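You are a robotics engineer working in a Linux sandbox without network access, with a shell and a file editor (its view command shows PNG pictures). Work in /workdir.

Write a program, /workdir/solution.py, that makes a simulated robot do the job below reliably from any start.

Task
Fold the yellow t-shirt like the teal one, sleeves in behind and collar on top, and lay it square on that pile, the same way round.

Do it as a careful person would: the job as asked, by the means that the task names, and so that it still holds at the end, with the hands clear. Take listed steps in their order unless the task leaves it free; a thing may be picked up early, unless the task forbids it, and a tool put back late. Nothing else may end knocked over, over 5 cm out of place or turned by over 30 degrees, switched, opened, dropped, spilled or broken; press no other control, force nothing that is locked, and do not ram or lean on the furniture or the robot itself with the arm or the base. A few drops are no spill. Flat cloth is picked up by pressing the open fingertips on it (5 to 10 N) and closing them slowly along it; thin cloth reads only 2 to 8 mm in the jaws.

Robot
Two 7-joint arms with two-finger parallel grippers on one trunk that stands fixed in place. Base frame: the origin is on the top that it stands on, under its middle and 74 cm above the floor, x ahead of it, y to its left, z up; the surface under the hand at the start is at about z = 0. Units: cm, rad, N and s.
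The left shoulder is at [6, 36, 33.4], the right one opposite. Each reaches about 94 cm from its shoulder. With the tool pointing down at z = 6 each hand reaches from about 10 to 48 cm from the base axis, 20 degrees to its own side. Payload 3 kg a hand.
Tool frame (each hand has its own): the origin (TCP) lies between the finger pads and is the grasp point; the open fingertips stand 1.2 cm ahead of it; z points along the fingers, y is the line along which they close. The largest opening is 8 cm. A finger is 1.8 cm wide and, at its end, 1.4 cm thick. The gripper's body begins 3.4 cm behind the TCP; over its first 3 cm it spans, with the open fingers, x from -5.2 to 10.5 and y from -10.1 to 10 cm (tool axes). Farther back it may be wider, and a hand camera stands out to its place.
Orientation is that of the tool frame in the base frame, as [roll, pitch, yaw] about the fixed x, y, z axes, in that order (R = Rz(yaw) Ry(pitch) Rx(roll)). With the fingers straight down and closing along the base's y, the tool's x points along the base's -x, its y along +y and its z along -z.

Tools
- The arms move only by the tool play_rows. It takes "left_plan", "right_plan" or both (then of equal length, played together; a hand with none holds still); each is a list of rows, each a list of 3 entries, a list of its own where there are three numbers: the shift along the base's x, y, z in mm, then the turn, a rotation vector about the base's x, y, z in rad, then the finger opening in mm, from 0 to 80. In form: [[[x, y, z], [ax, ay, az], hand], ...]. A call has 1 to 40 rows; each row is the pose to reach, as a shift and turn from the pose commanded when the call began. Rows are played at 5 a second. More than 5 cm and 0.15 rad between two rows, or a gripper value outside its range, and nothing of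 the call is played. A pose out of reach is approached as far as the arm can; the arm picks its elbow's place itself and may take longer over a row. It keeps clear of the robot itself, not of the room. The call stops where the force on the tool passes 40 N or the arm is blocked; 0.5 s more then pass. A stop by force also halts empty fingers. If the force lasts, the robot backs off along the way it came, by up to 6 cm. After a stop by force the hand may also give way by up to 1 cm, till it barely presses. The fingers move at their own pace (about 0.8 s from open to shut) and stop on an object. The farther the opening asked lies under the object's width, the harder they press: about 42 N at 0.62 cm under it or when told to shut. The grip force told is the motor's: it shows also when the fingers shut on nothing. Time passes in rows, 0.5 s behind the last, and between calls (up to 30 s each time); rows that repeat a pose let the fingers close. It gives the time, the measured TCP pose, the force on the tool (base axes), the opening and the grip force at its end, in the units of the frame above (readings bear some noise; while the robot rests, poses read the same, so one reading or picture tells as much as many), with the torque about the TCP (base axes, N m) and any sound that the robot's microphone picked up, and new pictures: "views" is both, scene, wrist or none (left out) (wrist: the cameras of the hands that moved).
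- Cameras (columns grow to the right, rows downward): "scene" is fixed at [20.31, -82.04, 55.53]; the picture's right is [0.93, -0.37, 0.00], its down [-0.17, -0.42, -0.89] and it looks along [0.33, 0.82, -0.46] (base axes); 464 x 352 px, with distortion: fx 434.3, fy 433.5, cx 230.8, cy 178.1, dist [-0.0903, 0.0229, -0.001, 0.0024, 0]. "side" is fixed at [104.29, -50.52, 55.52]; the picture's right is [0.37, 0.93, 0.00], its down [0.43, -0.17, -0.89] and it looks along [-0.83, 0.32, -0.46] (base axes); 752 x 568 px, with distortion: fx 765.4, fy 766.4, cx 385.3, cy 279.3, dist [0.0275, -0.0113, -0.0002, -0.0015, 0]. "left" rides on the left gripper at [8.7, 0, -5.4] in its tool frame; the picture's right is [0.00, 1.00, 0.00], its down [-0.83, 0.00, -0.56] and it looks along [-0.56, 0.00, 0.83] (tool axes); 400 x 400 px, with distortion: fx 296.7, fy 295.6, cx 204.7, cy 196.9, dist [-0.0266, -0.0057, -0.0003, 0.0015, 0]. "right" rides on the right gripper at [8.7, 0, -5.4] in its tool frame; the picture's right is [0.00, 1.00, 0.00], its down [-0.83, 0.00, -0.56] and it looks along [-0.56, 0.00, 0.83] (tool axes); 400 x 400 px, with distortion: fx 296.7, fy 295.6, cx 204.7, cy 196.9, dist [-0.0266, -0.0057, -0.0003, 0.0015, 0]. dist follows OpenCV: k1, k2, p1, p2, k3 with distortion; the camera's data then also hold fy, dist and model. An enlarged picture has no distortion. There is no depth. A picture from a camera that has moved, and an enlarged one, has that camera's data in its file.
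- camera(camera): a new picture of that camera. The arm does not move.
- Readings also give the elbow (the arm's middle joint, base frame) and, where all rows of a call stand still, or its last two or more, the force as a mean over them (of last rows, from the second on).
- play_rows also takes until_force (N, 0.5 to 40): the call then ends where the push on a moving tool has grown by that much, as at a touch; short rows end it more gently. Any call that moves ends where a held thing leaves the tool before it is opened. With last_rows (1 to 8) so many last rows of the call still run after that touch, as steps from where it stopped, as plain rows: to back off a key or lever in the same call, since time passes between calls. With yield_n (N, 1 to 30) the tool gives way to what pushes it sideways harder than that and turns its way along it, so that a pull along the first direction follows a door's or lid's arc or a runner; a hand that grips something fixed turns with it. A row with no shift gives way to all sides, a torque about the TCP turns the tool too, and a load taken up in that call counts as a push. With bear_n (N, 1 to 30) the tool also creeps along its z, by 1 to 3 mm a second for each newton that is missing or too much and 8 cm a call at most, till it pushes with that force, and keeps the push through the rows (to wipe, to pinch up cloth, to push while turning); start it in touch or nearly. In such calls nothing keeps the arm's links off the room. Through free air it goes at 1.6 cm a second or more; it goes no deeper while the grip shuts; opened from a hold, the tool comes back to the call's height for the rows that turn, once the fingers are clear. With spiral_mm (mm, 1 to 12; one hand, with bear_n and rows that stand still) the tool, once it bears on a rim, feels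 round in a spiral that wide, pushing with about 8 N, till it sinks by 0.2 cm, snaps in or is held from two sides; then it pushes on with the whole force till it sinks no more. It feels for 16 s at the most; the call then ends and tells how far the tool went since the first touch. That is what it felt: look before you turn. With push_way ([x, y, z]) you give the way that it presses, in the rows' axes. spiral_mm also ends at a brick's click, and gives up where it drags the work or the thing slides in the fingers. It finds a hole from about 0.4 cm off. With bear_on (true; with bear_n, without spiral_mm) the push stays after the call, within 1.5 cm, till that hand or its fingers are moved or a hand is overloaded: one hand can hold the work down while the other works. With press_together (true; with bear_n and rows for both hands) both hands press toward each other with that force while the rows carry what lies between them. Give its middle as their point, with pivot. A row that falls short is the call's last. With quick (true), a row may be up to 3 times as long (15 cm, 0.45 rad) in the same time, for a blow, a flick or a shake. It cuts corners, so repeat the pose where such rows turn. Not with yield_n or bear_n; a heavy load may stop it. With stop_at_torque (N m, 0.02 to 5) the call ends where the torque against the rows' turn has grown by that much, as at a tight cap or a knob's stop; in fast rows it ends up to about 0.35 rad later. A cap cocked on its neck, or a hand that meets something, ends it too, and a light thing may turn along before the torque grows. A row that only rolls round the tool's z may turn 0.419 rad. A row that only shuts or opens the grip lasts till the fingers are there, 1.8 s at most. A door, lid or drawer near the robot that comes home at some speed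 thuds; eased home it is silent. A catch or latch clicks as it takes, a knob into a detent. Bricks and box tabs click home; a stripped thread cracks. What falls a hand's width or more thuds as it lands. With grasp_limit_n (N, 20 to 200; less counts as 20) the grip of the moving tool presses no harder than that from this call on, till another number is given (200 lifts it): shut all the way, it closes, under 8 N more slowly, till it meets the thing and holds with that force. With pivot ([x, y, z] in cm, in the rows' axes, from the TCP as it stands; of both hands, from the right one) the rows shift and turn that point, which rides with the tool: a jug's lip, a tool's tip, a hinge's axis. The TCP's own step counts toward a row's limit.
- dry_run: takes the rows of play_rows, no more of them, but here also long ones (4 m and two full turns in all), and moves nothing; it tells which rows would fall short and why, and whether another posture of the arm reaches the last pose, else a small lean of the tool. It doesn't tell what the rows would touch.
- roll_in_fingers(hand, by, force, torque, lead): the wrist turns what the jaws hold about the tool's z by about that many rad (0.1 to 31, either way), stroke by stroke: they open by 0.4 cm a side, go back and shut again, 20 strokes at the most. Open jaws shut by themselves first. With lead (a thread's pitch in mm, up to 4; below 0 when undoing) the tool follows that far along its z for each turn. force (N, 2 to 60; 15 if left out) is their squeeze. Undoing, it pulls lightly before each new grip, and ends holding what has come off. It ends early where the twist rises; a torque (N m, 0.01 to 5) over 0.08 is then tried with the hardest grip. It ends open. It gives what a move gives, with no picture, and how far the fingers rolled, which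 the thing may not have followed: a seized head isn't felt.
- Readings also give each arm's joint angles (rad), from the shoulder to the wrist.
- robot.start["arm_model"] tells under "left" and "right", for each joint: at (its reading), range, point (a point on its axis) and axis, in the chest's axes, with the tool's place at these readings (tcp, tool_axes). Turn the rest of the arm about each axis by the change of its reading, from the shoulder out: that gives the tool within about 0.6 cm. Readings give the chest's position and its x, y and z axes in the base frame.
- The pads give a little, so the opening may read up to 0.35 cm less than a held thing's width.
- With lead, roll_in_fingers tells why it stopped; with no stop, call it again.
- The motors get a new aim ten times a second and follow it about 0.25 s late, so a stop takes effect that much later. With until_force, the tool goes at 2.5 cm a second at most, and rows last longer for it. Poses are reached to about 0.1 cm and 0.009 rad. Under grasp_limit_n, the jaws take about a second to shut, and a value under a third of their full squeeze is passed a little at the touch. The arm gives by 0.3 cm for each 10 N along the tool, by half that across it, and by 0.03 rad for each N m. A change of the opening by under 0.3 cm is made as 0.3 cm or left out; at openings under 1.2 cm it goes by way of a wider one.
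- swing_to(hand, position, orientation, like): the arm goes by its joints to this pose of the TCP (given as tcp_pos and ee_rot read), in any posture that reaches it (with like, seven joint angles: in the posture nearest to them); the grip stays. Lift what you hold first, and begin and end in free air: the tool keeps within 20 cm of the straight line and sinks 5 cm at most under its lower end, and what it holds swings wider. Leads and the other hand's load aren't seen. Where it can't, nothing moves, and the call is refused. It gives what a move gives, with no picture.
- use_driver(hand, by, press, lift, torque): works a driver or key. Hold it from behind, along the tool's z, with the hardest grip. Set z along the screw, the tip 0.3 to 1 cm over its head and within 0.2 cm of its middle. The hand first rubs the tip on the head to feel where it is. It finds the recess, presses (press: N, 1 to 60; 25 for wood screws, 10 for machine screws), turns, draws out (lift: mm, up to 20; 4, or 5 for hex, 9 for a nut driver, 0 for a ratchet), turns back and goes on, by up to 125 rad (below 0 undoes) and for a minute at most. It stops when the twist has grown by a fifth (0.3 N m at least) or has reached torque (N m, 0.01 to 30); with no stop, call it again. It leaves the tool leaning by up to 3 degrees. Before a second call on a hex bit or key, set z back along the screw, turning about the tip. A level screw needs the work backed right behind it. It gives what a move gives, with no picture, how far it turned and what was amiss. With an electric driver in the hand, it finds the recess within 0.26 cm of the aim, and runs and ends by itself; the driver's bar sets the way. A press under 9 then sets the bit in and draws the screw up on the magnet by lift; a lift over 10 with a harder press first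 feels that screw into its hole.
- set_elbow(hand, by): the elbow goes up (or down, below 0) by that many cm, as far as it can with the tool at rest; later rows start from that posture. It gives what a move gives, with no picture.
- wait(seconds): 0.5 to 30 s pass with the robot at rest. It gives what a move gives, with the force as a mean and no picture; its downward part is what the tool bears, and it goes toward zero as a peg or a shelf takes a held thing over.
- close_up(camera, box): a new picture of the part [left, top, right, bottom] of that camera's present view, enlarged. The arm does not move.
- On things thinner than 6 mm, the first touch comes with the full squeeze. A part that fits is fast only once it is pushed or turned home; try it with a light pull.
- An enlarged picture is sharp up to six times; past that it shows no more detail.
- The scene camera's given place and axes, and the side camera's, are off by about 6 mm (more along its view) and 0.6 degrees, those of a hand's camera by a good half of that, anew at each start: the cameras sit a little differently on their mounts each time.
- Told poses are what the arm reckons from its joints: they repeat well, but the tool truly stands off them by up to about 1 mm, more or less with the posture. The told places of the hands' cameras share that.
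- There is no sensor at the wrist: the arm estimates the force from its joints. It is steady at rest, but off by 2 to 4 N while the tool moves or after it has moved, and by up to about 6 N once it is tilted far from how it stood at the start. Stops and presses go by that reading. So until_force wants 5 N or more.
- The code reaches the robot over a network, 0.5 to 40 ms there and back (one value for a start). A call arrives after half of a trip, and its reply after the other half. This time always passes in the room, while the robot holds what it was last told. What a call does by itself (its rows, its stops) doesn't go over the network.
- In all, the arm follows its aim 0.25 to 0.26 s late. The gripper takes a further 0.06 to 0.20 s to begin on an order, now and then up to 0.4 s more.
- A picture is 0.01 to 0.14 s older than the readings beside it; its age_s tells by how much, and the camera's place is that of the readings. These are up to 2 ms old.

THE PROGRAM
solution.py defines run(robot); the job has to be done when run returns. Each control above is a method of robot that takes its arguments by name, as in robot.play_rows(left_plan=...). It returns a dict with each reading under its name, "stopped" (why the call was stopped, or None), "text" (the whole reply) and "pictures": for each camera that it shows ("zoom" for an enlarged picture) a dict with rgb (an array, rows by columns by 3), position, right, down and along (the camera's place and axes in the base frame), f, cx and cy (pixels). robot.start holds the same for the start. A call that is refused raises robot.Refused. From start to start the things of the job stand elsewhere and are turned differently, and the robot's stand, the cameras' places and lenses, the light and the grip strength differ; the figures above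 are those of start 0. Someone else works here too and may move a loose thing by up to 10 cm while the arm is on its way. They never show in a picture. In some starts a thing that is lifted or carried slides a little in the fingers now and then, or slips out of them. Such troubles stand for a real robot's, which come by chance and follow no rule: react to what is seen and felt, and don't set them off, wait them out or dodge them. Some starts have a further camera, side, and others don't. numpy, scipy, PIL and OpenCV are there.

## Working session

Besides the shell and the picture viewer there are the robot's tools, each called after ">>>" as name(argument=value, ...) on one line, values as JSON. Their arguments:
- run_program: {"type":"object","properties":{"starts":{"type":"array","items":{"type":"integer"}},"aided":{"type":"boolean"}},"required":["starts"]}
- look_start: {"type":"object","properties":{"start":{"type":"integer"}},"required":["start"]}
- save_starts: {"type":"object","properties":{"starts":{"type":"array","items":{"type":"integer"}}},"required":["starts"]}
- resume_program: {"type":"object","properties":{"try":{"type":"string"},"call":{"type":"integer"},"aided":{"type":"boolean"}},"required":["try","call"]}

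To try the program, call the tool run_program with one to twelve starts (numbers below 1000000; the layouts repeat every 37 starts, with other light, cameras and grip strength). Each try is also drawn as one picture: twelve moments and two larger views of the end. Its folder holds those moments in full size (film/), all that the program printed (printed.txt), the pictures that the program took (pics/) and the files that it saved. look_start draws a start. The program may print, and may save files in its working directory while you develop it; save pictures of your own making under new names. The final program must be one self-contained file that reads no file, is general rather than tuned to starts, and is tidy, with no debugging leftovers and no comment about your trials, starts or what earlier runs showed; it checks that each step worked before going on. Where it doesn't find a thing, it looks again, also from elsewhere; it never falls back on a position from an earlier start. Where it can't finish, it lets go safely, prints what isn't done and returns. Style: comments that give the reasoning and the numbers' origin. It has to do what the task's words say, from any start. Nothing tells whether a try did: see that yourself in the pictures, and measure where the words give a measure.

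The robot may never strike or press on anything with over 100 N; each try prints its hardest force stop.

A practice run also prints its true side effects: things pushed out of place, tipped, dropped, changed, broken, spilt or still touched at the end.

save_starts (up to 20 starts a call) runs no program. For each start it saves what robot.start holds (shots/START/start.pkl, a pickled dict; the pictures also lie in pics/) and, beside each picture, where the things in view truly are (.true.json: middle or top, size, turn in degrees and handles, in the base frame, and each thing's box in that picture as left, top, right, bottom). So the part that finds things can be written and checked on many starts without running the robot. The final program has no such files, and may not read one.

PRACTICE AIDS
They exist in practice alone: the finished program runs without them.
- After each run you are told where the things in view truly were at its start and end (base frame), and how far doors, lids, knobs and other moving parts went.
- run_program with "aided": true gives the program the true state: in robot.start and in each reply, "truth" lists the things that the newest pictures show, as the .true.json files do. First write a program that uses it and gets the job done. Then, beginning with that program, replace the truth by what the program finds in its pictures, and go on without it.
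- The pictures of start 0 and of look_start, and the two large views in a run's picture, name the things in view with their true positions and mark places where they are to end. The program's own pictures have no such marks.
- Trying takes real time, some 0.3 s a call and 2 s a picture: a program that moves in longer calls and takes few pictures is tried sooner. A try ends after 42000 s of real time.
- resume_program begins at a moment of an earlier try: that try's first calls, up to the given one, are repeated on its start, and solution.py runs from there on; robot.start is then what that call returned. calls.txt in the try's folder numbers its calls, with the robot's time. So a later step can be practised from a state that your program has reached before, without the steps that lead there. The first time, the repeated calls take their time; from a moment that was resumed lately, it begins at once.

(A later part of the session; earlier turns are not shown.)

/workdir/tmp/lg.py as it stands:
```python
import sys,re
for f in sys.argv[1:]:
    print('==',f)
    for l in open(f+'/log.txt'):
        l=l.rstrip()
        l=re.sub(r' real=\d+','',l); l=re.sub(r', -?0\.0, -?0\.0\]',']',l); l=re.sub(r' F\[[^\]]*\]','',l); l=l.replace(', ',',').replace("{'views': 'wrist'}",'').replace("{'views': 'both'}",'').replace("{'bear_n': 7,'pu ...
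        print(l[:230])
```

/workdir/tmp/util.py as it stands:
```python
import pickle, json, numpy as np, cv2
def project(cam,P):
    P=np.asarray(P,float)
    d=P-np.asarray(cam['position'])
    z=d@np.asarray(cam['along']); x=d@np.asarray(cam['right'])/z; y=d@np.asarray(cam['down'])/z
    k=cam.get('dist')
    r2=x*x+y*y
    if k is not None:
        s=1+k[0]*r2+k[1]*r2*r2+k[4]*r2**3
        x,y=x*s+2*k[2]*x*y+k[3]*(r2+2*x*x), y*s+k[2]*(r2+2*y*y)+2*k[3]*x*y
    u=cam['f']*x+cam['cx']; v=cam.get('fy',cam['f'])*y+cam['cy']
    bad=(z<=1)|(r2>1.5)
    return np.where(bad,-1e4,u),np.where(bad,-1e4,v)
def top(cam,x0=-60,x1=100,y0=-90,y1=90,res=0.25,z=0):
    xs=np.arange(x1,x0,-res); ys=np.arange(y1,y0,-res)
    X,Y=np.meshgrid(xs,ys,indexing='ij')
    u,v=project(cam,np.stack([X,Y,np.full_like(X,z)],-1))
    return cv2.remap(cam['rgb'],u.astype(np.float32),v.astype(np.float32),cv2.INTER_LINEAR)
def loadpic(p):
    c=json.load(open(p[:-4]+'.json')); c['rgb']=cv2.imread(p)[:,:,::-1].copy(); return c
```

View /workdir/tmp/a.png

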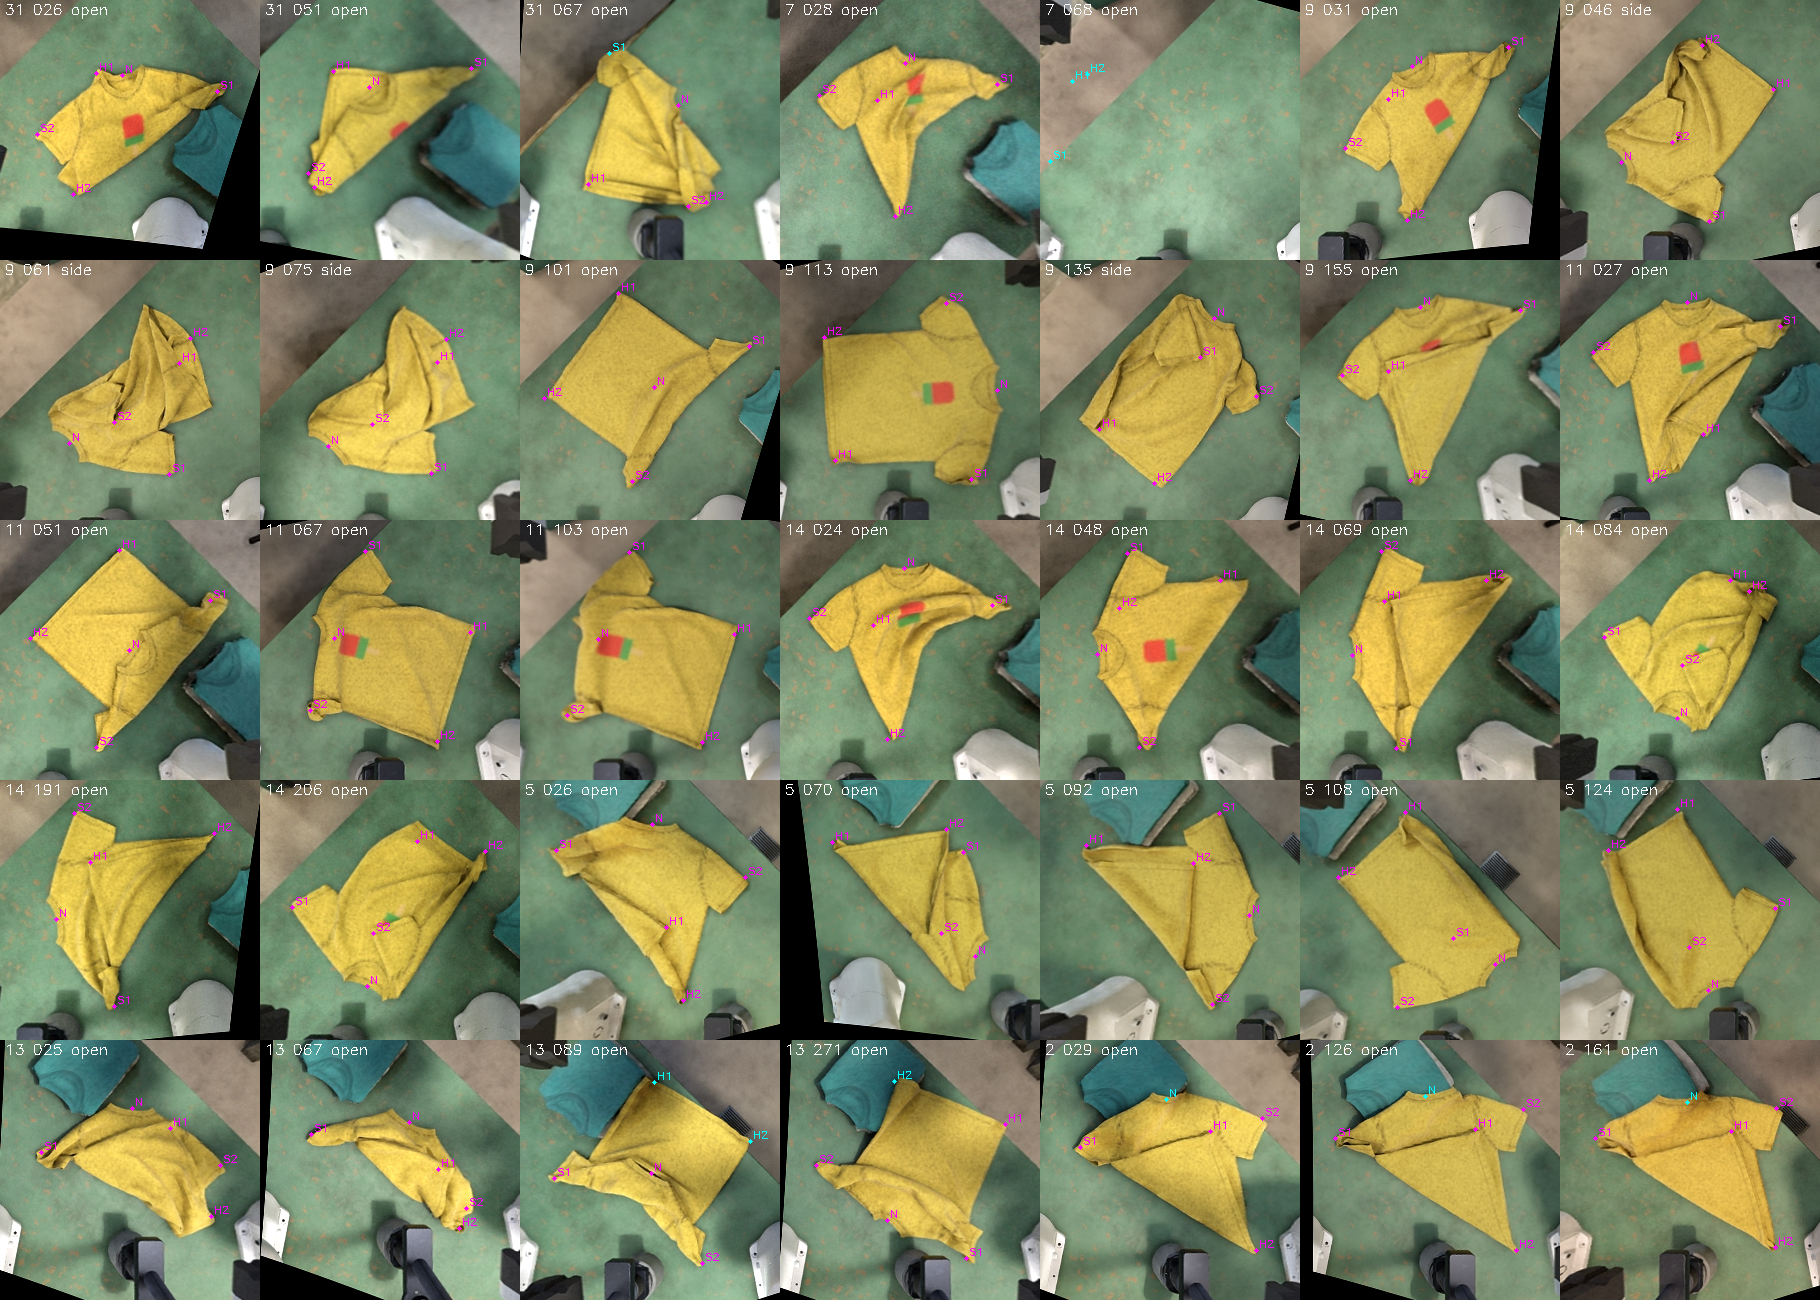

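```bash
cd /workdir && python tmp/lg.py runs/012_start0 | grep -v 'dry stop\|PICS' | cut -c1-200 | head -120
```

```text
== runs/012_start0
variant True 0 18 (40,1.3,6)
m1 t=2.6 rows=10 l:[38.1,24.0,63.0,0.0,-0.5,-0.0] w8.01 e1 r:[38.0,-24.0,63.1,0.0,-0.5,-0.0] w8.01 e2
SURVEY TRUTH [[40.4,-26.3,0.2],[47.5,-32.2,0.2],[51.5,-32.9,0.1],[38.7,-19.8,0.1]] neck [56.3,-21.0,0.2] open 0.21 top 7.3
room [40. 38. 30. 77.] [ 26.9 -47.5] 44
corners [((1.19),[44.0,-13.9]),((1.23),[51.9,-34.7]),((1.33),[58.7,-20.5]),((1.44),[35.1,-19.4])]
CONE cost 0.01 ok
m2 t=12.2 rows=18 l:[32.0,48.0,42.0,-0.8] w8.01 e22 r:[51.0,-33.0,12.0,2.0] w2.85 e0
   still [0. 0.]
m3 t=13.8 rows=5 r:[51.0,-33.0,1.8,2.0] w2.85 e1
m4 t=19.9 rows=4 r:[51.1,-33.0,1.4,2.0] w0.3 e1 BEAR
m5 t=25.8 rows=27 l:[32.0,48.0,42.0,-0.8] w8.01 e22 r:[52.4,-28.8,21.7,2.3] w0.3 e0
m6 t=29.2 rows=14 l:[36.7,-5.0,30.6,0.0,-0.6,-0.0] w8.01 e1
WATCH cone TRUTH [[27.4,-3.2,0.8],[43.0,-16.5,0.7],[52.2,-29.5,19.7],[35.5,-4.4,0.1]] neck [44.0,-22.9,0.9] open 0.26 top 21.8
WIDE cost 0.6 ok
m7 t=32.2 rows=9 l:[28.3,-4.3,12.0,-0.8] w2.97 e0 r:[52.4,-28.9,21.7,2.3] w0.3 e0
   still [0. 0.]
m8 t=33.8 rows=5 l:[28.4,-4.2,1.6,-0.8] w2.97 e0
m9 t=36.1 rows=4 l:[28.4,-4.3,1.4,-0.8] w0.36 e0 BEAR
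lay wide chord 39.9 [ 28. -25.] 240 1
m10 t=39.6 rows=15 l:[33.6,25.1,34.7,-0.5] w0.33 e9 r:[68.0,5.3,35.0,2.6,0.3,-0.2] w0.3 e2
m11 t=42.5 rows=12 l:[29.8,27.3,35.0,-0.5] w0.33 e10 r:[71.8,3.0,35.0,2.6,0.3,-0.2] w0.3 e2 {'until_force': 6}
stretched to 48.5
HANG TRUTH [[28.4,28.1,34.4],[47.4,15.4,13.8],[72.6,2.3,33.0],[40.9,21.0,3.1]] neck [60.6,6.5,12.0] open 0.17 top 34.8
m12 t=47.0 rows=20 l:[7.9,-13.2,2.6,-0.5,-0.3,0.2] w0.33 e2 r:[48.4,-36.6,2.6,2.6] w0.3 e2
m13 t=48.9 rows=4 l:[8.0,-13.2,13.5,-0.5,-0.3,0.2] w3.54 e1 r:[48.4,-36.5,13.5,2.6] w3.51 e0
m14 t=52.2 rows=13 l:[33.8,12.2,49.9,-1.5,-0.0,0.1] w8.01 e4 r:[33.9,-26.2,48.9,1.4,-0.0,-0.2] w8.01 e17
LOOK open TRUTH [[5.7,-12.3,0.6],[33.8,-7.8,0.4],[49.0,-36.7,0.1],[34.1,7.8,1.2]] neck [50.4,-12.8,0.2] open 0.66 top 3.0
area 973 red 396
top 0.11 [ 51.2 -12.6] 16 [(False,False),(True,np.True_)]
corners [((0.69),[33.4,8.9]),((1.06),[5.7,-13.5]),((1.79),[48.6,-37.1])]
  side -1 rough 1.2 folded False [[9.4,-3.5],[10.8,-41.8]] seen [ 10.8 -41.8]
SIDE cost 2.61 ok
m15 t=65.1 rows=31 l:[8.6,-13.2,12.0,0.2,-0.5,-0.1] w3.06 e1 r:[45.3,-4.4,12.0,3.4] w2.97 e6
   still [0. 0.]
   still [0. 0.]
m16 t=66.7 rows=5 l:[8.7,-13.3,1.8,0.2,-0.5,-0.1] w3.03 e2 r:[45.3,-4.5,1.7,3.4] w2.97 e8
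m17 t=72.8 rows=4 l:[8.6,-13.3,1.8,0.2,-0.5,-0.1] w0.36 e2 r:[45.4,-4.4,1.5,3.4] w0.36 e8 BEAR
berth [ 34. -18.] 320 1 was up True ends up,flap on top (False,True)
m18 t=77.0 rows=17 l:[40.4,21.4,35.9,-0.7] w0.36 e12 r:[70.6,-2.4,35.7,2.5] w0.36 e5
HANG TRUTH [[39.2,22.5,33.2],[42.6,21.4,9.5],[67.5,-1.7,1.4],[65.3,4.1,21.3]] neck [72.9,-4.5,26.1] open 0.13 top 36.4
m19 t=81.7 rows=20 l:[13.4,-11.4,2.7,-0.7,-0.2,0.2] w0.36 e0 r:[41.7,-36.8,2.8,2.4] w0.36 e3
m20 t=83.4 rows=4 l:[13.4,-11.4,13.5,-0.7,-0.2,0.2] w3.45 e0 r:[41.7,-36.9,13.5,2.4] w3.54 e3
m21 t=86.3 rows=12 l:[34.5,8.6,50.2,-1.5] w8.01 e5 r:[34.8,-29.9,48.7,1.4,-0.0,-0.2] w8.01 e22
LOOK side TRUTH [[12.9,-9.3,1.2],[29.4,5.9,1.0],[60.6,-10.6,0.5],[43.6,-21.9,1.4]] neck [49.2,-33.5,0.2] open 0.78 top 3.1
area 1173 red 0
top 0.14 [ 49.3 -34.3] -49 [(False,False),(True,np.True_)]
near edge [8.0,8.2,8.2,8.4,8.4,8.2,8.2,8.1,8.1,8.1,8.0,8.0,8.1,8.2,8.2,8.2] slope 0.163 hem [ 17.4 -40. ] cuff [24.7 -7.7] bottom [-40.0,-44.1,-43.1,-42.8,-42.5,-42.2,-41.8,-41.5]
FAR cost 0.12 ok
m22 t=90.0 rows=12 l:[29.6,4.6,11.9,-0.5] w2.82 e0 r:[59.1,-10.4,12.0,2.7] w2.82 e13
   still [0. 0.]
   still [0. 0.]
m23 t=91.5 rows=5 l:[29.6,4.5,1.7,-0.5] w2.82 e1 r:[59.0,-10.4,1.7,2.7] w2.82 e14
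m24 t=97.7 rows=4 l:[29.6,4.6,1.5,-0.5] w0.24 e1 r:[59.2,-10.4,1.5,2.7] w0.24 e14 BEAR
m25 t=101.9 rows=18 l:[19.8,-7.1,2.8,-0.9] w0.24 e0 r:[40.0,-33.3,2.8,2.2] w0.21 e8
m26 t=104.2 rows=4 l:[19.9,-7.1,13.5,-0.9] w3.54 e0 r:[40.0,-33.3,13.4,2.2] w3.51 e10
m27 t=106.9 rows=10 l:[31.9,6.0,50.3,-1.5] w8.01 e4 r:[32.1,-32.6,48.5,1.5,-0.0,-0.3] w7.95 e30
LOOK strip TRUTH [[12.1,-9.4,1.3],[19.2,-6.7,1.0],[41.9,-33.3,1.8],[43.0,-21.3,1.3]] neck [49.8,-32.8,0.2] open 0.5 top 3.5
area 743 red 0
strip 0.12 widths [17.4,17.6,17.6,17.8,17.8,17.6,17.6,17.4,17.3,17.2,17.1,17.1,17.1,17.3,17.2,16.9] middle -0.2 bottom [-42.7,-43.0,-43.2,-43.4,-43.6,-43.8,-44.1,-44.7,-45.0]
HALF cost 0.72 ok
m28 t=115.6 rows=19 l:[53.7,-26.5,12.0,-2.4,-0.2,-0.2] w3.63 e5 r:[43.0,-37.0,12.0,0.8,-0.2,-0.2] w3.57 e0
   still [0. 0.]
   still [0. 0.]
m29 t=117.9 rows=5 l:[53.7,-26.4,2.2,-2.4,-0.2,-0.2] w3.63 e7 r:[43.0,-37.1,2.1,0.8,-0.2,-0.2] w3.57 e5
m30 t=120.2 rows=4 l:[53.7,-26.5,1.6,-2.4,-0.2,-0.2] w0.33 e7 r:[42.9,-36.9,1.8,0.8,-0.2,-0.2] w0.0 e5 BEAR
SETBACK a pinch caught nothing
m31 t=122.9 rows=4 l:[53.6,-26.4,13.2,-2.4,-0.2,-0.2] w3.54 e9 r:[42.9,-37.0,13.3,0.8,-0.2,-0.2] w3.51 e1
m32 t=126.0 rows=13 l:[31.9,6.8,50.2,-1.5] w8.01 e18 r:[32.0,-31.7,48.6,1.5,-0.0,-0.3] w8.01 e10
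LOOK strip TRUTH [[12.5,-9.9,0.8],[19.6,-7.1,1.0],[41.6,-33.4,2.0],[43.3,-21.4,1.4]] neck [49.7,-32.7,0.2] open 0.5 top 3.3
area 740 red 0
strip 0.12 widths [17.8,17.9,18.1,18.1,18.1,18.0,17.9,17.6,17.6,17.3,17.3,17.3,17.2,17.2,17.1,17.1] middle -0.0 bottom [-42.6,-42.6,-42.7,-42.9,-43.1,-43.2,-43.6,-43.9,-44.5]
HALF cost 0.68 ok
m33 t=130.2 rows=13 l:[53.8,-26.6,12.0,-2.4,-0.2,-0.2] w3.6 e8 r:[42.9,-36.9,11.9,0.7,-0.2,-0.2] w3.6 e0
   still [0. 0.]
   still [0. 0.]
m34 t=132.2 rows=5 l:[53.8,-26.6,2.1,-2.4,-0.2,-0.2] w3.6 e8 r:[42.8,-36.8,2.2,0.8,-0.2,-0.2] w3.6 e5
m35 t=134.3 rows=4 l:[53.8,-26.6,1.7,-2.4,-0.2,-0.2] w0.33 e7 r:[42.8,-36.8,1.7,0.8,-0.2,-0.2] w0.0 e6 BEAR
SETBACK a pinch caught nothing
m36 t=137.0 rows=4 l:[53.7,-26.5,13.1,-2.4,-0.2,-0.2] w3.54 e9 r:[42.8,-36.9,13.3,0.8,-0.2,-0.2] w3.51 e1
m37 t=140.1 rows=13 l:[32.1,6.8,50.3,-1.5] w8.01 e19 r:[32.1,-31.8,48.6,1.5,-0.0,-0.3] w8.01 e11
LOOK strip TRUTH [[12.5,-9.9,0.8],[19.6,-7.1,1.0],[41.5,-33.4,2.1],[43.4,-21.3,1.4]] neck [49.6,-32.8,0.2] open 0.5 top 3.2
area 743 red 0
strip 0.11 widths [18.0,18.0,18.1,18.3,18.1,18.1,17.8,17.8,17.6,17.4,17.4,17.4,17.4,17.3,17.3,17.1] middle -0.2 bottom [-42.0,-42.2,-42.2,-42.5,-42.7,-42.9,-43.1,-43.6,-44.1]
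HALF cost 0.66 NO
   hands meet -6.2
   hands meet -2.7
   hands meet -4.2
   hands meet -1.1
HALF cost 1.66 NO
SETBACK no arm path for the next step
m38 t=141.9 rows=3 l:[32.0,6.8,50.3,-1.5] w8.01 e19 r:[32.3,-31.7,48.5,1.5,-0.0,-0.3] w8.01 e11
LOOK strip TRUTH [[12.5,-9.9,0.8],[19.6,-7.1,1.0],[41.5,-33.4,2.1],[43.4,-21.3,1.4]] neck [49.6,-32.8,0.2] open 0.5 top 3.2
area 744 red 0
strip 0.1 widths [18.1,18.1,18.1,18.3,18.3,18.1,17.9,17.7,17.6,17.6,17.4,17.3,17.3,17.3,17.3,17.1] middle -0.1 bottom [-42.6,-42.6,-42.7,-42.9,-43.1,-43.3,-43.6,-43.8,-44.4]
HALF cost 0.64 ok
m39 t=145.4 rows=13 l:[53.8,-26.6,12.1,-2.4,-0.2,-0.2] w3.63 e9 r:[42.7,-36.7,12.0,0.7,-0.2,-0.2] w3.63 e0
   still [0. 0.]
   still [0. 0.]
m40 t=147.3 rows=5 l:[53.9,-26.5,2.0,-2.4,-0.2,-0.2] w3.63 e8 r:[42.8,-36.6,2.2,0.7,-0.2,-0.2] w3.63 e6
m41 t=149.8 rows=4 l:[54.0,-26.5,1.5,-2.4,-0.2,-0.2] w0.36 e7 r:[42.7,-36.7,1.8,0.7,-0.2,-0.2] w0.0 e6 BEAR
SETBACK a pinch caught nothing
m42 t=153.3 rows=4 l:[53.9,-26.5,13.1,-2.4,-0.2,-0.2] w3.48 e10 r:[42.7,-36.7,13.4,0.7,-0.2,-0.2] w3.51 e1
m43 t=157.2 rows=13 l:[32.0,6.8,50.3,-1.5] w7.98 e20 r:[32.2,-31.8,48.5,1.5,-0.0,-0.3] w8.01 e11
LOOK strip TRUTH [[12.6,-9.9,0.8],[19.7,-7.1,1.0],[41.4,-33.3,2.1],[43.6,-21.3,1.4]] neck [49.7,-32.7,0.2] open 0.5 top 3.2
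area 745 red 0
strip 0.12 widths [18.1,18.3,18.3,18.3,18.1,18.1,18.1,17.8,17.7,17.6,17.4,17.4,17.4,17.3,17.1,17.0] middle 0.0 bottom [-42.1,-42.1,-42.3,-42.4,-42.6,-42.9,-43.1,-43.5,-44.0]
HALF cost 0.66 ok
m44 t=161.5 rows=13 l:[54.0,-26.6,12.0,-2.4,-0.2,-0.2] w3.63 e9 r:[42.8,-36.6,12.1,0.7,-0.2,-0.2] w3.57 e0
   still [0. 0.]
   still [0. 0.]
m45 t=163.8 rows=5 l:[54.1,-26.5,3.1,-2.4,-0.2,-0.2] w3.63 ERR1.0 e9 r:[42.8,-36.7,2.1,0.7,-0.2,-0.2] w3.57 e6
     | left hand out of reach,approached as far as the arm can: row 5 (row 5: the arm would meet the other arm; short by 1.0 cm and 0.0 rad)
m46 t=166.3 rows=4 l:[54.0,-26.7,2.2,-2.4,-0.2,-0.2] w0.18 e8 r:[43.0,-36.7,1.8,0.7,-0.2,-0.2] w0.24 e6 BEAR
m47 t=170.9 rows=19 l:[22.9,-0.4,3.4,-2.1,-0.1,-0.2] w0.18 e32 r:[14.7,-13.2,3.4,1.0,-0.2,-0.3] w0.24 e6
m48 t=172.8 rows=4 l:[22.8,-0.3,13.4,-2.1,-0.1,-0.2] w3.6 e30 r:[14.8,-13.3,13.5,1.0,-0.2,-0.2] w3.63 e11
m49 t=175.3 rows=10 l:[26.9,11.3,50.0,-1.6,0.0,0.1] w7.95 e24 r:[26.6,-27.1,48.8,1.7,0.0,-0.2] w8.01 e29
LOOK packet TRUTH [[11.4,-9.4,1.3],[18.8,-5.9,0.9],[30.2,-10.1,0.9],[28.2,-9.9,2.5]] neck [18.6,-6.9,1.4] open 0.26 top 4.6
area 378 red 502
packet [(0.25),(0.26),(0.63),(0.67)] [19.1 21.8] widths [18.4,18.6,18.6,18.8,18.8,18.8]
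```

```bash
cd /workdir && grep -A14 FAILED runs/012_start12/log.txt runs/012_start13/log.txt | cut -c1-200; for n in 0 12 4 9 14 21 5; do echo == $n; grep -B3 -A4 '^berth' runs/012_start$n/log.txt | grep -v 'PICS\|still' | sed 's/ real=[0-9]*//; s/, /,/g' | cut -c1-190 | grep -v 'rows=5 ' | head -24; done
```

```text
runs/012_start12/log.txt:FAILED Traceback (most recent call last):
runs/012_start12/log.txt-  File "solution.py", line 1133, in run
runs/012_start12/log.txt-    Job(robot).run()
runs/012_start12/log.txt-    ~~~~~~~~~~~~~~^^
runs/012_start12/log.txt-  File "solution.py", line 1116, in run
runs/012_start12/log.txt-    shape = self.see_shirt()
runs/012_start12/log.txt-  File "solution.py", line 850, in see_shirt
runs/012_start12/log.txt-    shape = Shape(self.look(self.centre, self.stage), self.centre)
runs/012_start12/log.txt-                  ~~~~~~~~~^^^^^^^^^^^^^^^^^^^^^^^^^
runs/012_start12/log.txt-  File "solution.py", line 766, in look
runs/012_start12/log.txt-    self.go(goals, views='wrist')
runs/012_start12/log.txt-    ~~~~~~~^^^^^^^^^^^^^^^^^^^^^^
runs/012_start12/log.txt-  File "solution.py", line 742, in go
runs/012_start12/log.txt-    raise NoWay('no way to look from')
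runs/012_start12/log.txt-<run_path>.NoWay: no way to look from
--
runs/012_start13/log.txt:FAILED Traceback (most recent call last):
runs/012_start13/log.txt-  File "solution.py", line 1133, in run
runs/012_start13/log.txt-    Job(robot).run()
runs/012_start13/log.txt-    ~~~~~~~~~~~~~~^^
runs/012_start13/log.txt-  File "solution.py", line 1116, in run
runs/012_start13/log.txt-    shape = self.see_shirt()
runs/012_start13/log.txt-  File "solution.py", line 850, in see_shirt
runs/012_start13/log.txt-    shape = Shape(self.look(self.centre, self.stage), self.centre)
runs/012_start13/log.txt-                  ~~~~~~~~~^^^^^^^^^^^^^^^^^^^^^^^^^
runs/012_start13/log.txt-  File "solution.py", line 766, in look
runs/012_start13/log.txt-    self.go(goals, views='wrist')
runs/012_start13/log.txt-    ~~~~~~~^^^^^^^^^^^^^^^^^^^^^^
runs/012_start13/log.txt-  File "solution.py", line 742, in go
runs/012_start13/log.txt-    raise NoWay('no way to look from')
runs/012_start13/log.txt-<run_path>.NoWay: no way to look from
== 0
m17 t=72.8 rows=4 l:[8.6,-13.3,1.8,0.2,-0.5,-0.1] F[2.1,2.1,7.3] w0.36 e2 r:[45.4,-4.4,1.5,3.4,-0.0,0.0] F[0.7,-1.0,6.7] w0.36 e8 {'bear_n': 7,'push_way': [0,0,-1]} 
berth [ 34. -18.] 320 1 was up True ends up,flap on top (False,True)
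m18 t=77.0 rows=17 l:[40.4,21.4,35.9,-0.7,0.0,0.0] F[-0.8,-0.3,0.3] w0.36 e12 r:[70.6,-2.4,35.7,2.5,-0.0,-0.0] F[-0.8,-1.2,1.2] w0.36 e5  
HANG TRUTH [[39.2,22.5,33.2],[42.6,21.4,9.5],[67.5,-1.7,1.4],[65.3,4.1,21.3]] neck [72.9,-4.5,26.1] open 0.13 top 36.4
m19 t=81.7 rows=20 l:[13.4,-11.4,2.7,-0.7,-0.2,0.2] F[-0.5,0.5,0.6] w0.36 e0 r:[41.7,-36.8,2.8,2.4,0.0,-0.0] F[2.2,-1.7,2.3] w0.36 e3  
== 12
m17 t=72.1 rows=4 l:[11.7,-10.9,1.8,0.1,-0.3,-0.0] F[1.0,-2.9,7.1] w0.31 e2 r:[49.3,-8.2,1.5,3.2,0.0,0.0] F[-0.6,1.2,6.3] w0.39 e7 {'bear_n': 7,'push_way': [0,0,-1]} 
berth [ 32. -20.] 310 1 was up True ends up,flap on top (False,True)
m18 t=76.8 rows=17 l:[44.9,17.6,35.7,-0.8,-0.0,0.0] F[-0.1,-0.5,0.4] w0.28 e5 r:[70.4,-10.6,35.7,2.3,-0.0,0.0] F[-1.2,0.4,1.2] w0.39 e4  
HANG TRUTH [[43.5,19.1,33.8],[47.0,16.9,7.4],[65.7,-9.1,1.0],[67.6,-2.7,22.3]] neck [72.0,-14.1,25.4] open 0.14 top 36.1
m19 t=80.8 rows=17 l:[13.0,-9.8,2.7,-0.9,-0.2,0.2] F[-0.3,-0.7,1.3] w0.28 e2 r:[36.0,-39.5,2.7,2.2,0.0,-0.0] F[-1.4,2.7,-1.7] w0.39 e1  
== 4
m43 t=164.2 rows=4 l:[37.8,-0.6,1.5,-1.3,-0.0,-0.0] F[-1.7,1.7,9.9] w0.36 e3 r:[47.7,-37.0,1.2,1.8,0.0,0.0] F[-0.5,0.3,6.5] w0.28 e22 {'bear_n': 7,'push_way': [0,0,-1]} 
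berth [ 34. -14.] 150 -1 was up True ends up,flap on top (False,True)
m44 t=169.0 rows=17 l:[36.6,25.6,35.6,-0.7,0.0,0.0] F[-0.1,-1.0,-0.8] w0.32 e0 r:[66.4,1.8,35.8,2.5,-0.0,-0.0] F[-0.8,1.1,-1.3] w0.28 e11  
HANG TRUTH [[67.9,5.8,9.7],[66.1,1.9,34.5],[43.0,22.8,21.1],[38.6,20.0,0.4]] neck [34.2,27.2,25.4] open 0.19 top 37.0
m45 t=174.1 rows=22 l:[14.3,-13.5,2.8,-0.4,0.0,-0.0] F[-1.5,-0.3,-0.6] w0.32 e6 r:[49.5,-27.4,2.7,2.8,-0.0,0.0] F[-2.4,0.5,-1.0] w0.28 e19  
== 9
m17 t=71.8 rows=4 l:[37.2,-5.6,1.6,-3.0,-0.2,-0.1] F[-1.7,-2.1,6.9] w0.33 e33 r:[9.2,-11.1,1.9,0.2,-0.5,-0.1] F[2.0,0.2,7.7] w0.4 e29 {'bear_n': 7,'push_way': [0,0,-1]} 
berth [36. -2.] 140 1 was up True ends up,flap on top (False,True)
m18 t=78.1 rows=29 l:[2.8,-15.2,35.7,-0.5,-0.5,0.3] F[-1.1,1.5,0.4] w0.3 e6 r:[27.9,-29.1,35.9,2.6,-0.2,0.1] F[0.7,-0.6,-0.4] w0.33 e20  
HANG TRUTH [[27.7,-29.4,31.5],[27.2,-30.5,6.4],[-2.3,-12.9,1.8],[4.2,-20.3,19.7]] neck [-2.3,-12.1,28.2] open 0.16 top 36.1
m19 t=83.6 rows=25 l:[28.7,16.5,2.7,-0.9,0.0,-0.0] F[-0.6,-0.7,-1.2] w0.3 e12 r:[46.8,-5.9,2.8,2.2,0.0,-0.0] F[1.1,0.8,0.9] w0.33 e9  
--
m24 t=101.7 rows=4 l:[28.7,17.3,1.7,-0.9,-0.2,0.2] F[0.2,-0.3,6.5] w0.3 e6 r:[47.2,-8.3,1.5,2.2,-0.0,0.0] F[0.3,-0.9,7.3] w0.23 e9 {'bear_n': 7,'push_way': [0,0,-1]} 
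berth [38. -4.] 140 1 was up False ends up,flap on top (False,True)
m25 t=105.7 rows=17 l:[6.3,-13.7,35.8,-0.7,-0.4,0.4] F[0.5,0.2,1.0] w0.3 e4 r:[30.6,-34.2,35.8,2.4,-0.2,0.2] F[1.2,-0.5,0.1] w0.13 e30  
HANG TRUTH [[28.5,-34.7,20.2],[26.6,-34.5,18.0],[6.2,-20.7,2.9],[5.8,-24.1,24.1]] neck [3.4,-11.4,27.5] open 0.23 top 35.9
m26 t=110.5 rows=18 l:[29.1,14.3,2.7,-0.7,0.0,-0.0] F[-2.6,-0.6,-0.5] w0.3 e8 r:[53.6,-6.3,2.6,2.4,-0.0,-0.0] F[-0.2,0.3,0.4] w0.13 e23  
--
m31 t=124.8 rows=4 l:[29.4,14.8,1.5,-0.7,0.0,-0.0] F[-1.2,-1.3,6.7] w0.3 e7 r:[54.0,-8.1,1.6,2.4,0.0,0.0] F[0.3,0.2,7.1] w0.23 e22 {'bear_n': 7,'push_way': [0,0,-1]} 
berth [38. -4.] 140 1 was up False ends up,flap on top (False,True)
m32 t=129.6 rows=17 l:[6.6,-13.8,35.8,-0.7,-0.4,0.4] F[-0.3,-0.3,0.9] w0.3 e12 r:[31.9,-35.2,35.8,2.4,-0.2,0.2] F[1.0,-0.8,0.2] w0.23 e38  
HANG TRUTH [[29.3,-35.9,21.3],[27.8,-35.2,19.7],[6.8,-22.6,4.6],[6.9,-24.7,25.2]] neck [4.0,-11.9,28.5] open 0.21 top 36.3
m33 t=133.7 rows=18 l:[29.2,14.2,2.6,-0.7,-0.0,-0.0] F[-0.9,-1.1,0.0] w0.3 e18 r:[55.0,-7.5,2.7,2.4,-0.0,0.0] F[0.7,-0.8,-0.4] w0.23 e26  
--
m58 t=218.8 rows=4 l:[14.5,13.9,1.7,-1.4,-0.1,0.3] F[0.5,-1.8,5.2] w0.33 e27 r:[21.0,-22.6,1.8,1.8,0.1,-0.5] F[1.9,-0.5,7.4] w0.23 e7 {'bear_n': 7,'push_way': [0,0,-1]} 
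berth [42. -8.] 320 -1 was up True ends up,flap on top (False,True)
m59 t=223.5 rows=15 l:[13.8,-11.8,35.8,-0.8,0.0,0.0] F[-0.7,0.0,-1.0] w0.33 e20 r:[39.1,-40.3,36.0,2.3,-0.0,0.0] F[0.3,-0.2,0.3] w0.23 e40  
HANG TRUTH [[17.3,-11.3,5.1],[13.3,-11.3,34.1],[32.3,-38.0,21.1],[39.2,-33.2,1.8]] neck [39.3,-43.0,24.6] open 0.17 top 35.7
m60 t=229.6 rows=23 l:[30.0,7.3,2.7,-0.6,-0.0,-0.0] F[-0.5,0.6,0.8] w0.33 e15 r:[62.4,-12.8,2.7,2.6,0.0,-0.0] F[0.3,-0.4,0.7] w0.23 e30  
== 14
m41 t=157.7 rows=4 l:[39.0,-3.5,1.5,-1.3,0.0,0.0] F[0.4,0.4,6.6] w0.35 e7 r:[47.5,-36.6,1.8,1.8,0.1,-0.3] F[-1.6,-1.1,7.0] w0.35 e18 {'bear_n': 7,'push_way': [0,0,-1]} 
berth [ 34. -14.] 150 -1 was up False ends up,flap on top (True,True)
m42 t=161.8 rows=17 l:[36.5,25.7,35.7,-0.7,-0.0,-0.0] F[-0.6,-0.9,-1.5] w0.35 e6 r:[63.4,3.8,35.8,2.5,0.0,0.0] F[-0.3,0.2,-0.9] w0.32 e11  
HANG TRUTH [[62.1,5.0,36.2],[58.1,0.2,10.7],[38.4,24.3,0.6],[42.8,22.6,20.8]] neck [33.7,28.5,26.7] open 0.18 top 36.8
m43 t=167.8 rows=22 l:[14.3,-13.6,2.7,-0.4,-0.3,0.1] F[1.0,0.9,1.2] w0.35 e14 r:[46.3,-25.6,2.7,2.8,0.0,-0.0] F[-0.9,-0.3,0.7] w0.32 e14  
--
m60 t=229.9 rows=4 l:[37.6,0.7,1.5,-1.3,0.0,0.0] F[0.1,-0.1,7.3] w0.38 e25 r:[47.4,-35.4,1.6,1.8,0.1,-0.3] F[1.2,-0.8,6.7] w0.45 e23 {'bear_n': 7,'push_way': [0,0,-1]} 
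berth [ 34. -14.] 150 -1 was up False ends up,flap on top (True,True)
m61 t=234.6 rows=17 l:[36.0,25.9,35.8,-0.6,-0.0,0.0] F[-0.9,-1.9,1.1] w0.35 e31 r:[67.7,6.0,35.7,2.6,0.3,-0.2] F[0.6,-0.3,-0.4] w0.42 e12  
HANG TRUTH [[69.7,5.2,35.4],[64.1,3.5,11.7],[36.8,21.1,0.6],[43.9,23.9,21.0]] neck [33.0,26.8,26.5] open 0.17 top 36.7
m62 t=239.7 rows=17 l:[13.9,-13.2,2.8,-0.5,-0.3,0.1] F[-0.1,1.8,0.2] w0.38 e16 r:[46.8,-30.8,2.8,2.7,0.0,0.0] F[-0.2,-1.2,0.0] w0.42 e18  
== 21
     | stops so far: 1,the hardest at 40 N
m17 t=67.5 rows=4 l:[50.2,-19.8,1.5,-2.0,0.0,0.0] F[-0.4,-0.8,6.9] w0.42 e6 r:[35.0,-52.8,1.6,1.1,-0.0,-0.0] F[-1.5,1.5,6.7] w0.36 e5 {'bear_n': 7,'push_way': [0,0,-1]} 
     | stops so far: 1,the hardest at 40 N
berth [ 34. -14.] 130 -1 was up False ends up,flap on top (True,True)
m18 t=72.5 rows=20 l:[49.7,22.6,35.6,-1.0,-0.0,-0.0] F[0.9,-2.1,0.4] w0.42 e8 r:[68.5,-8.4,35.8,2.1,0.0,-0.0] F[-2.4,0.5,-1.1] w0.3 e3  
     | stops so far: 1,the hardest at 40 N
HANG TRUTH [[71.4,-9.5,35.0],[70.6,-6.8,9.8],[49.7,16.7,2.2],[55.0,19.3,21.0]] neck [46.4,24.8,26.1] open 0.16 top 35.6
--
     | stops so far: 1,the hardest at 40 N
m24 t=94.7 rows=4 l:[28.1,5.5,1.5,-0.8,-0.0,-0.0] F[-0.3,-0.4,7.0] w0.36 e6 r:[54.0,-22.8,1.5,2.3,0.0,0.0] F[-0.9,0.0,7.1] w0.27 e2 {'bear_n': 7,'push_way': [0,0,-1]} 
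     | stops so far: 1,the hardest at 40 N
berth [ 32. -16.] 140 -1 was up True ends up,flap on top (False,True)
m25 t=98.5 rows=12 l:[41.2,22.6,35.8,-0.8,0.0,0.0] F[1.0,-0.1,-0.2] w0.36 e20 r:[66.6,-6.1,35.8,2.3,-0.0,0.0] F[-1.0,0.7,0.2] w0.27 e1  
     | stops so far: 1,the hardest at 40 N
HANG TRUTH [[65.9,-2.4,5.2],[67.3,-6.8,33.3],[47.2,18.9,21.3],[39.4,16.7,1.9]] neck [39.8,25.9,26.1] open 0.19 top 35.5
== 5
m17 t=74.8 rows=4 l:[8.4,12.6,1.7,-0.1,-0.5,0.0] F[1.4,-0.3,6.4] w0.42 e39 r:[44.5,10.1,1.5,3.1,0.0,0.0] F[0.6,0.9,6.7] w0.45 e35 {'bear_n': 7,'push_way': [0,0,-1]} 
berth [34.  4.] 220 -1 was up False ends up,flap on top (True,True)
m18 t=78.6 rows=29 l:[10.1,20.1,27.0,-0.4,-0.5,0.2] F[-0.2,-0.5,-2.3] w0.42 ERR29.3 e17 r:[39.9,5.4,27.3,2.7,-0.0,-0.0] F[-0.1,0.5,0.2] w0.42 ERR37.6 e35  
     | left hand out of reach,approached as far as the arm can: row 9 (row 9: the arm would meet the robot's body; short by 0.9 cm and 0.035 rad)
SETBACK an arm fell short
m19 t=80.0 rows=2 l:[10.2,20.2,31.0,-0.4,-0.5,0.2] F[0.3,-0.1,-1.7] w3.51 e17  
--
m53 t=205.2 rows=4 l:[43.1,43.2,1.6,-1.7,-0.0,-0.2] F[-1.6,0.0,7.9] w0.39 e8 r:[37.3,5.1,1.5,1.4,-0.0,0.0] F[-0.3,-0.7,4.9] w0.39 e13 {'bear_n': 7,'push_way': [0,0,-1]} 
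berth [34.  4.] 220 -1 was up False ends up,flap on top (False,False)
m54 t=209.9 rows=17 l:[34.6,34.1,35.8,-2.5,-0.0,0.0] F[1.6,1.9,-0.7] w0.39 e12 r:[3.5,12.8,35.7,0.6,-0.5,-0.3] F[-0.6,0.0,-0.6] w0.36 e1  
HANG TRUTH [[32.5,34.5,8.5],[35.7,34.1,33.9],[9.9,15.1,20.9],[5.1,14.1,1.2]] neck [0.7,10.8,27.1] open 0.14 top 36.1
m55 t=215.6 rows=21 l:[52.2,12.0,2.6,-2.3,0.4,0.4] F[0.0,1.5,0.1] w0.39 e16 r:[26.2,-14.7,2.8,0.8,-0.2,-0.2] F[0.5,-0.5,-0.6] w0.36 e11  
--
m60 t=234.4 rows=4 l:[39.2,25.3,1.7,-2.3,0.4,0.4] F[0.7,2.4,6.6] w0.39 e19 r:[13.8,-2.5,1.5,0.8,0.0,0.0] F[-0.2,-1.6,3.0] w0.36 e3 {'bear_n': 7,'push_way': [0,0,-1]} 
berth [26. 16.] 210 1 was up False ends up,flap on top (False,False)
m61 t=238.9 rows=15 l:[57.8,-0.2,35.8,-2.5,-0.0,0.0] F[-0.1,1.1,0.3] w0.36 e12 r:[27.6,-24.1,35.8,0.7,-0.0,-0.0] F[0.3,-0.1,-0.3] w0.36 e23  
HANG TRUTH [[59.3,0.8,34.0],[57.6,-0.9,6.8],[30.1,-19.5,1.4],[32.2,-15.8,21.9]] neck [25.8,-25.7,26.5] open 0.13 top 36.2
m62 t=248.0 rows=23 l:[40.2,28.9,2.6,-2.8,0.5,0.2] F[0.2,2.2,-0.3] w0.36 e9 r:[5.5,14.9,2.8,0.4,-0.3,-0.1] F[1.1,-1.4,-0.1] w0.36 e9  
```

```bash
cd /workdir && cat tmp/mont.py; ls runs/012_start4/film runs/012_start4/pics | head -60 | tr '\n' ' '; grep 'HANG PICS' runs/012_start{0,12,4,9,14,21,5}/log.txt | tr '\n' ' '; ls runs/012_start*/pics/000_side.png
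```

```text
import sys,cv2,numpy as np
def mont(files,out,cols=4,h=400):
    ims=[]
    for f in files:
        im=cv2.imread(f)
        if im is None: continue
        s=h/im.shape[0]; im=cv2.resize(im,(int(im.shape[1]*s),h),interpolation=cv2.INTER_AREA if s<1 else cv2.INTER_CUBIC)
        p=f.split('/'); lab=(p[1].split('_',1)[-1].replace('start','s')+' ' if len(p)>2 else '')+p[-1][:-4]
        cv2.putText(im,lab,(4,14),0,0.45,(0,0,0),3); cv2.putText(im,lab,(4,14),0,0.45,(255,255,255),1); ims.append(im)
    rows=[np.hstack(ims[i:i+cols]) for i in range(0,len(ims),cols)]
    W=max(r.shape[1] for r in rows)
    cv2.imwrite(out,np.vstack([np.pad(r,((0,0),(0,W-r.shape[1]),(0,0))) for r in rows]))
if __name__=='__main__': mont(sys.argv[3:],'/workdir/tmp/a.png',int(sys.argv[1]),int(sys.argv[2]))
runs/012_start4/film: 00_0s.png 01_12s.png 02_38s.png 03_50s.png 04_66s.png 05_90s.png 06_102s.png 07_124s.png 08_141s.png 09_164s.png 10_196s.png 11_213s.png  runs/012_start4/pics: 000_left.json 000_left.png 000_right.json 000_right.png 000_scene.json 000_scene.png 000_side.json 000_side.png 001_left.json 001_left.png 001_right.json 001_right.png 004_left.json 004_left.png 004_right.json 004_right.png 011_left.json 011_left.png 013_left.json 013_left.png 013_right.json 013_right.png 020_left.json 020_left.png 025_left.json 025_left.png 025_right.json 025_right.png 028_left.json 028_left.png 028_right.json 028_right.png 035_right.json 035_right.png 037_left.json 037_left.png 037_right.json 037_right.png 045_left.json 045_left.png 050_left.json 050_left.png 050_right.json 050_right.png 053_left.json runs/012_start0/log.txt:HANG PICS 021 runs/012_start0/log.txt:HANG PICS 041 runs/012_start12/log.txt:HANG PICS 021 runs/012_start12/log.txt:HANG PICS 037 runs/012_start4/log.txt:HANG PICS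 020 runs/012_start4/log.txt:HANG PICS 045 runs/012_start4/log.txt:HANG PICS 073 runs/012_start4/log.txt:HANG PICS 088 runs/012_start9/log.txt:HANG PICS 026 runs/012_start9/log.txt:HANG PICS 041 runs/012_start9/log.txt:HANG PICS 056 runs/012_start9/log.txt:HANG PICS 070 runs/012_start9/log.txt:HANG PICS 096 runs/012_start9/log.txt:HANG PICS 109 runs/012_start9/log.txt:HANG PICS 130 runs/012_start9/log.txt:HANG PICS 151 runs/012_start14/log.txt:HANG PICS 019 runs/012_start14/log.txt:HANG PICS 043 runs/012_start14/log.txt:HANG PICS 065 runs/012_start14/log.txt:HANG PICS 079 runs/012_start14/log.txt:HANG PICS 186 runs/012_start14/log.txt:HANG PICS 200 runs/012_start21/log.txt:HANG PICS 020 runs/012_start21/log.txt:HANG PICS 036 runs/012_start21/log.txt:HANG PICS 050 runs/012_start5/log.txt:HANG PICS 021 runs/012_start5/log.txt:HANG PICS 066 runs/012_start5/log.txt:HANG PICS 088 runs/012_start5/log.txt:HANG PICS 104 runs/012_start5/log.txt:HANG PICS 119 runs/012_start0/pics/000_side.png
runs/012_start11/pics/000_side.png
runs/012_start12/pics/000_side.png
runs/012_start13/pics/000_side.png
runs/012_start14/pics/000_side.png
runs/012_start2/pics/000_side.png
runs/012_start21/pics/000_side.png
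runs/012_start31/pics/000_side.png
runs/012_start4/pics/000_side.png
runs/012_start5/pics/000_side.png
runs/012_start7/pics/000_side.png
runs/012_start9/pics/000_side.png
```

```bash
cd /workdir && python tmp/mont.py 6 300 runs/012_start0/pics/04{0,1}_*.png runs/012_start12/pics/03{6,7}_*.png runs/012_start4/pics/08{7,8}_*.png runs/012_start9/pics/04{0,1}_*.png runs/012_start9/pics/1{29,30}_*.png  runs/012_start14/pics/07{8,9}_*.png runs/012_start21/pics/03{5,6}_*.png  runs/012_start21/pics/0{49,50}_*.png runs/012_start5/pics/10{3,4}_*.png
```

```text
[ WARN:0@0.091] global loadsave.cpp:275 findDecoder imread_('runs/012_start21/pics/035_*.png'): can't open/read file: check file path/integrity
```

View /workdir/tmp/a.png

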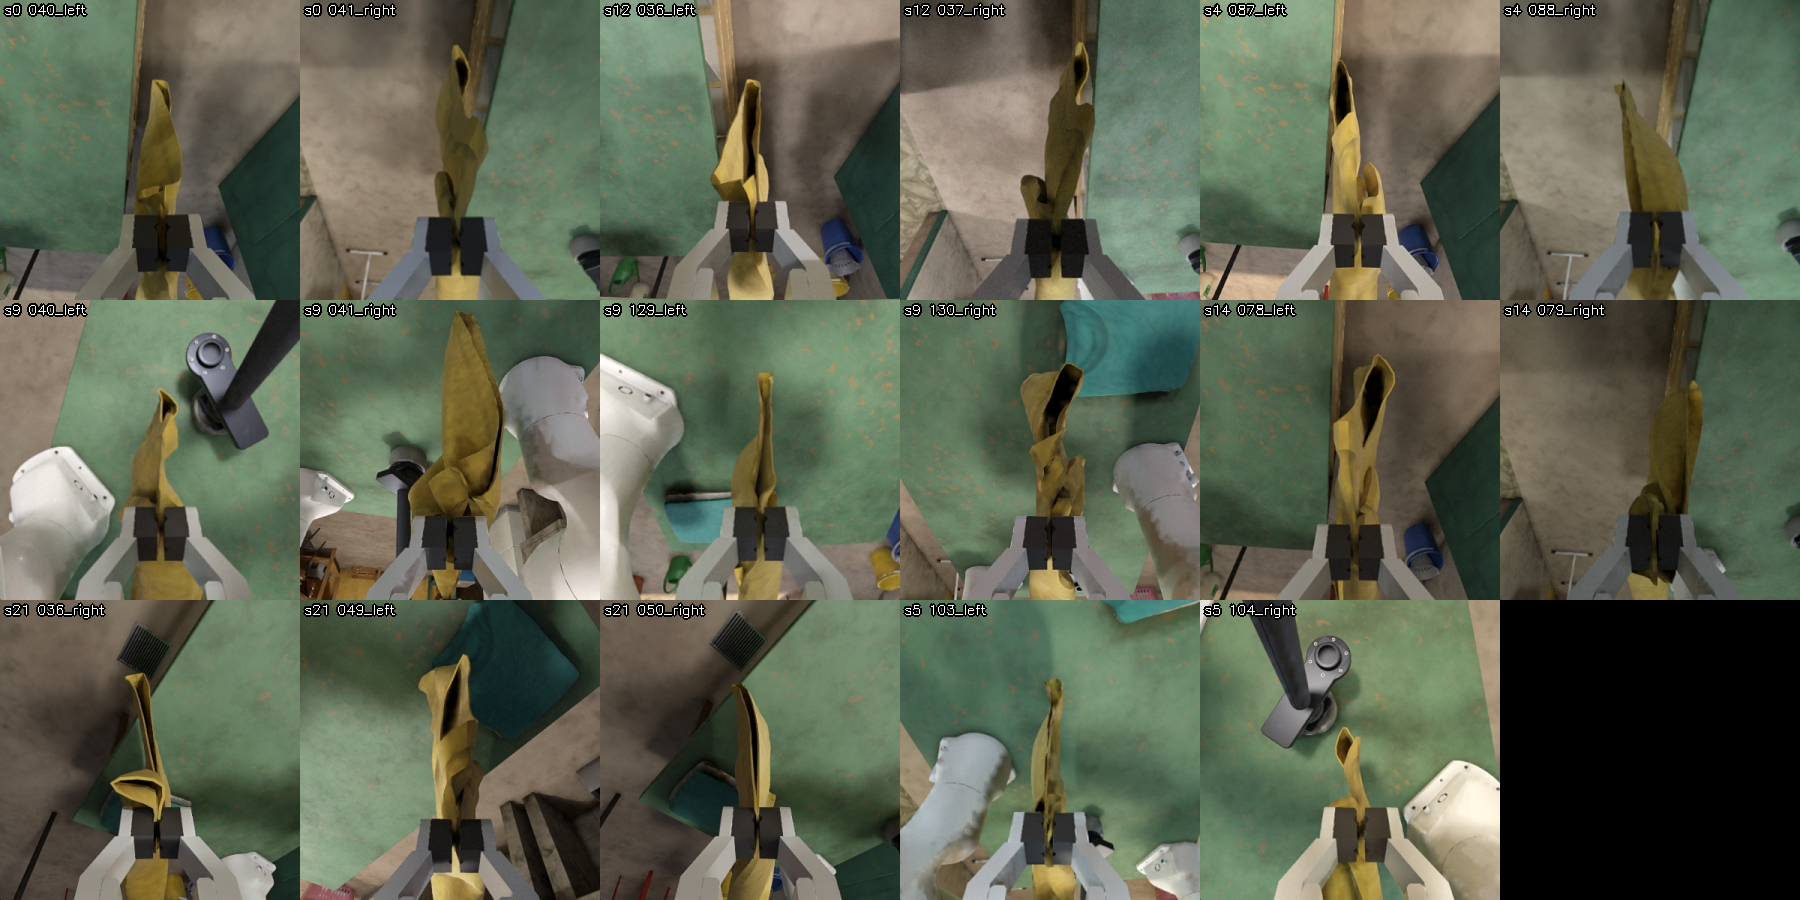

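```bash
cd /workdir && HALF=30 python tmp/watch.py 'LOOK side' 3 560 runs/012_start{0,12,4,21,9} && python - <<'E'
import cv2
a=cv2.imread('/workdir/tmp/a.png'); print(a.shape)
E
```

```text
(1680, 1680, 3)
```

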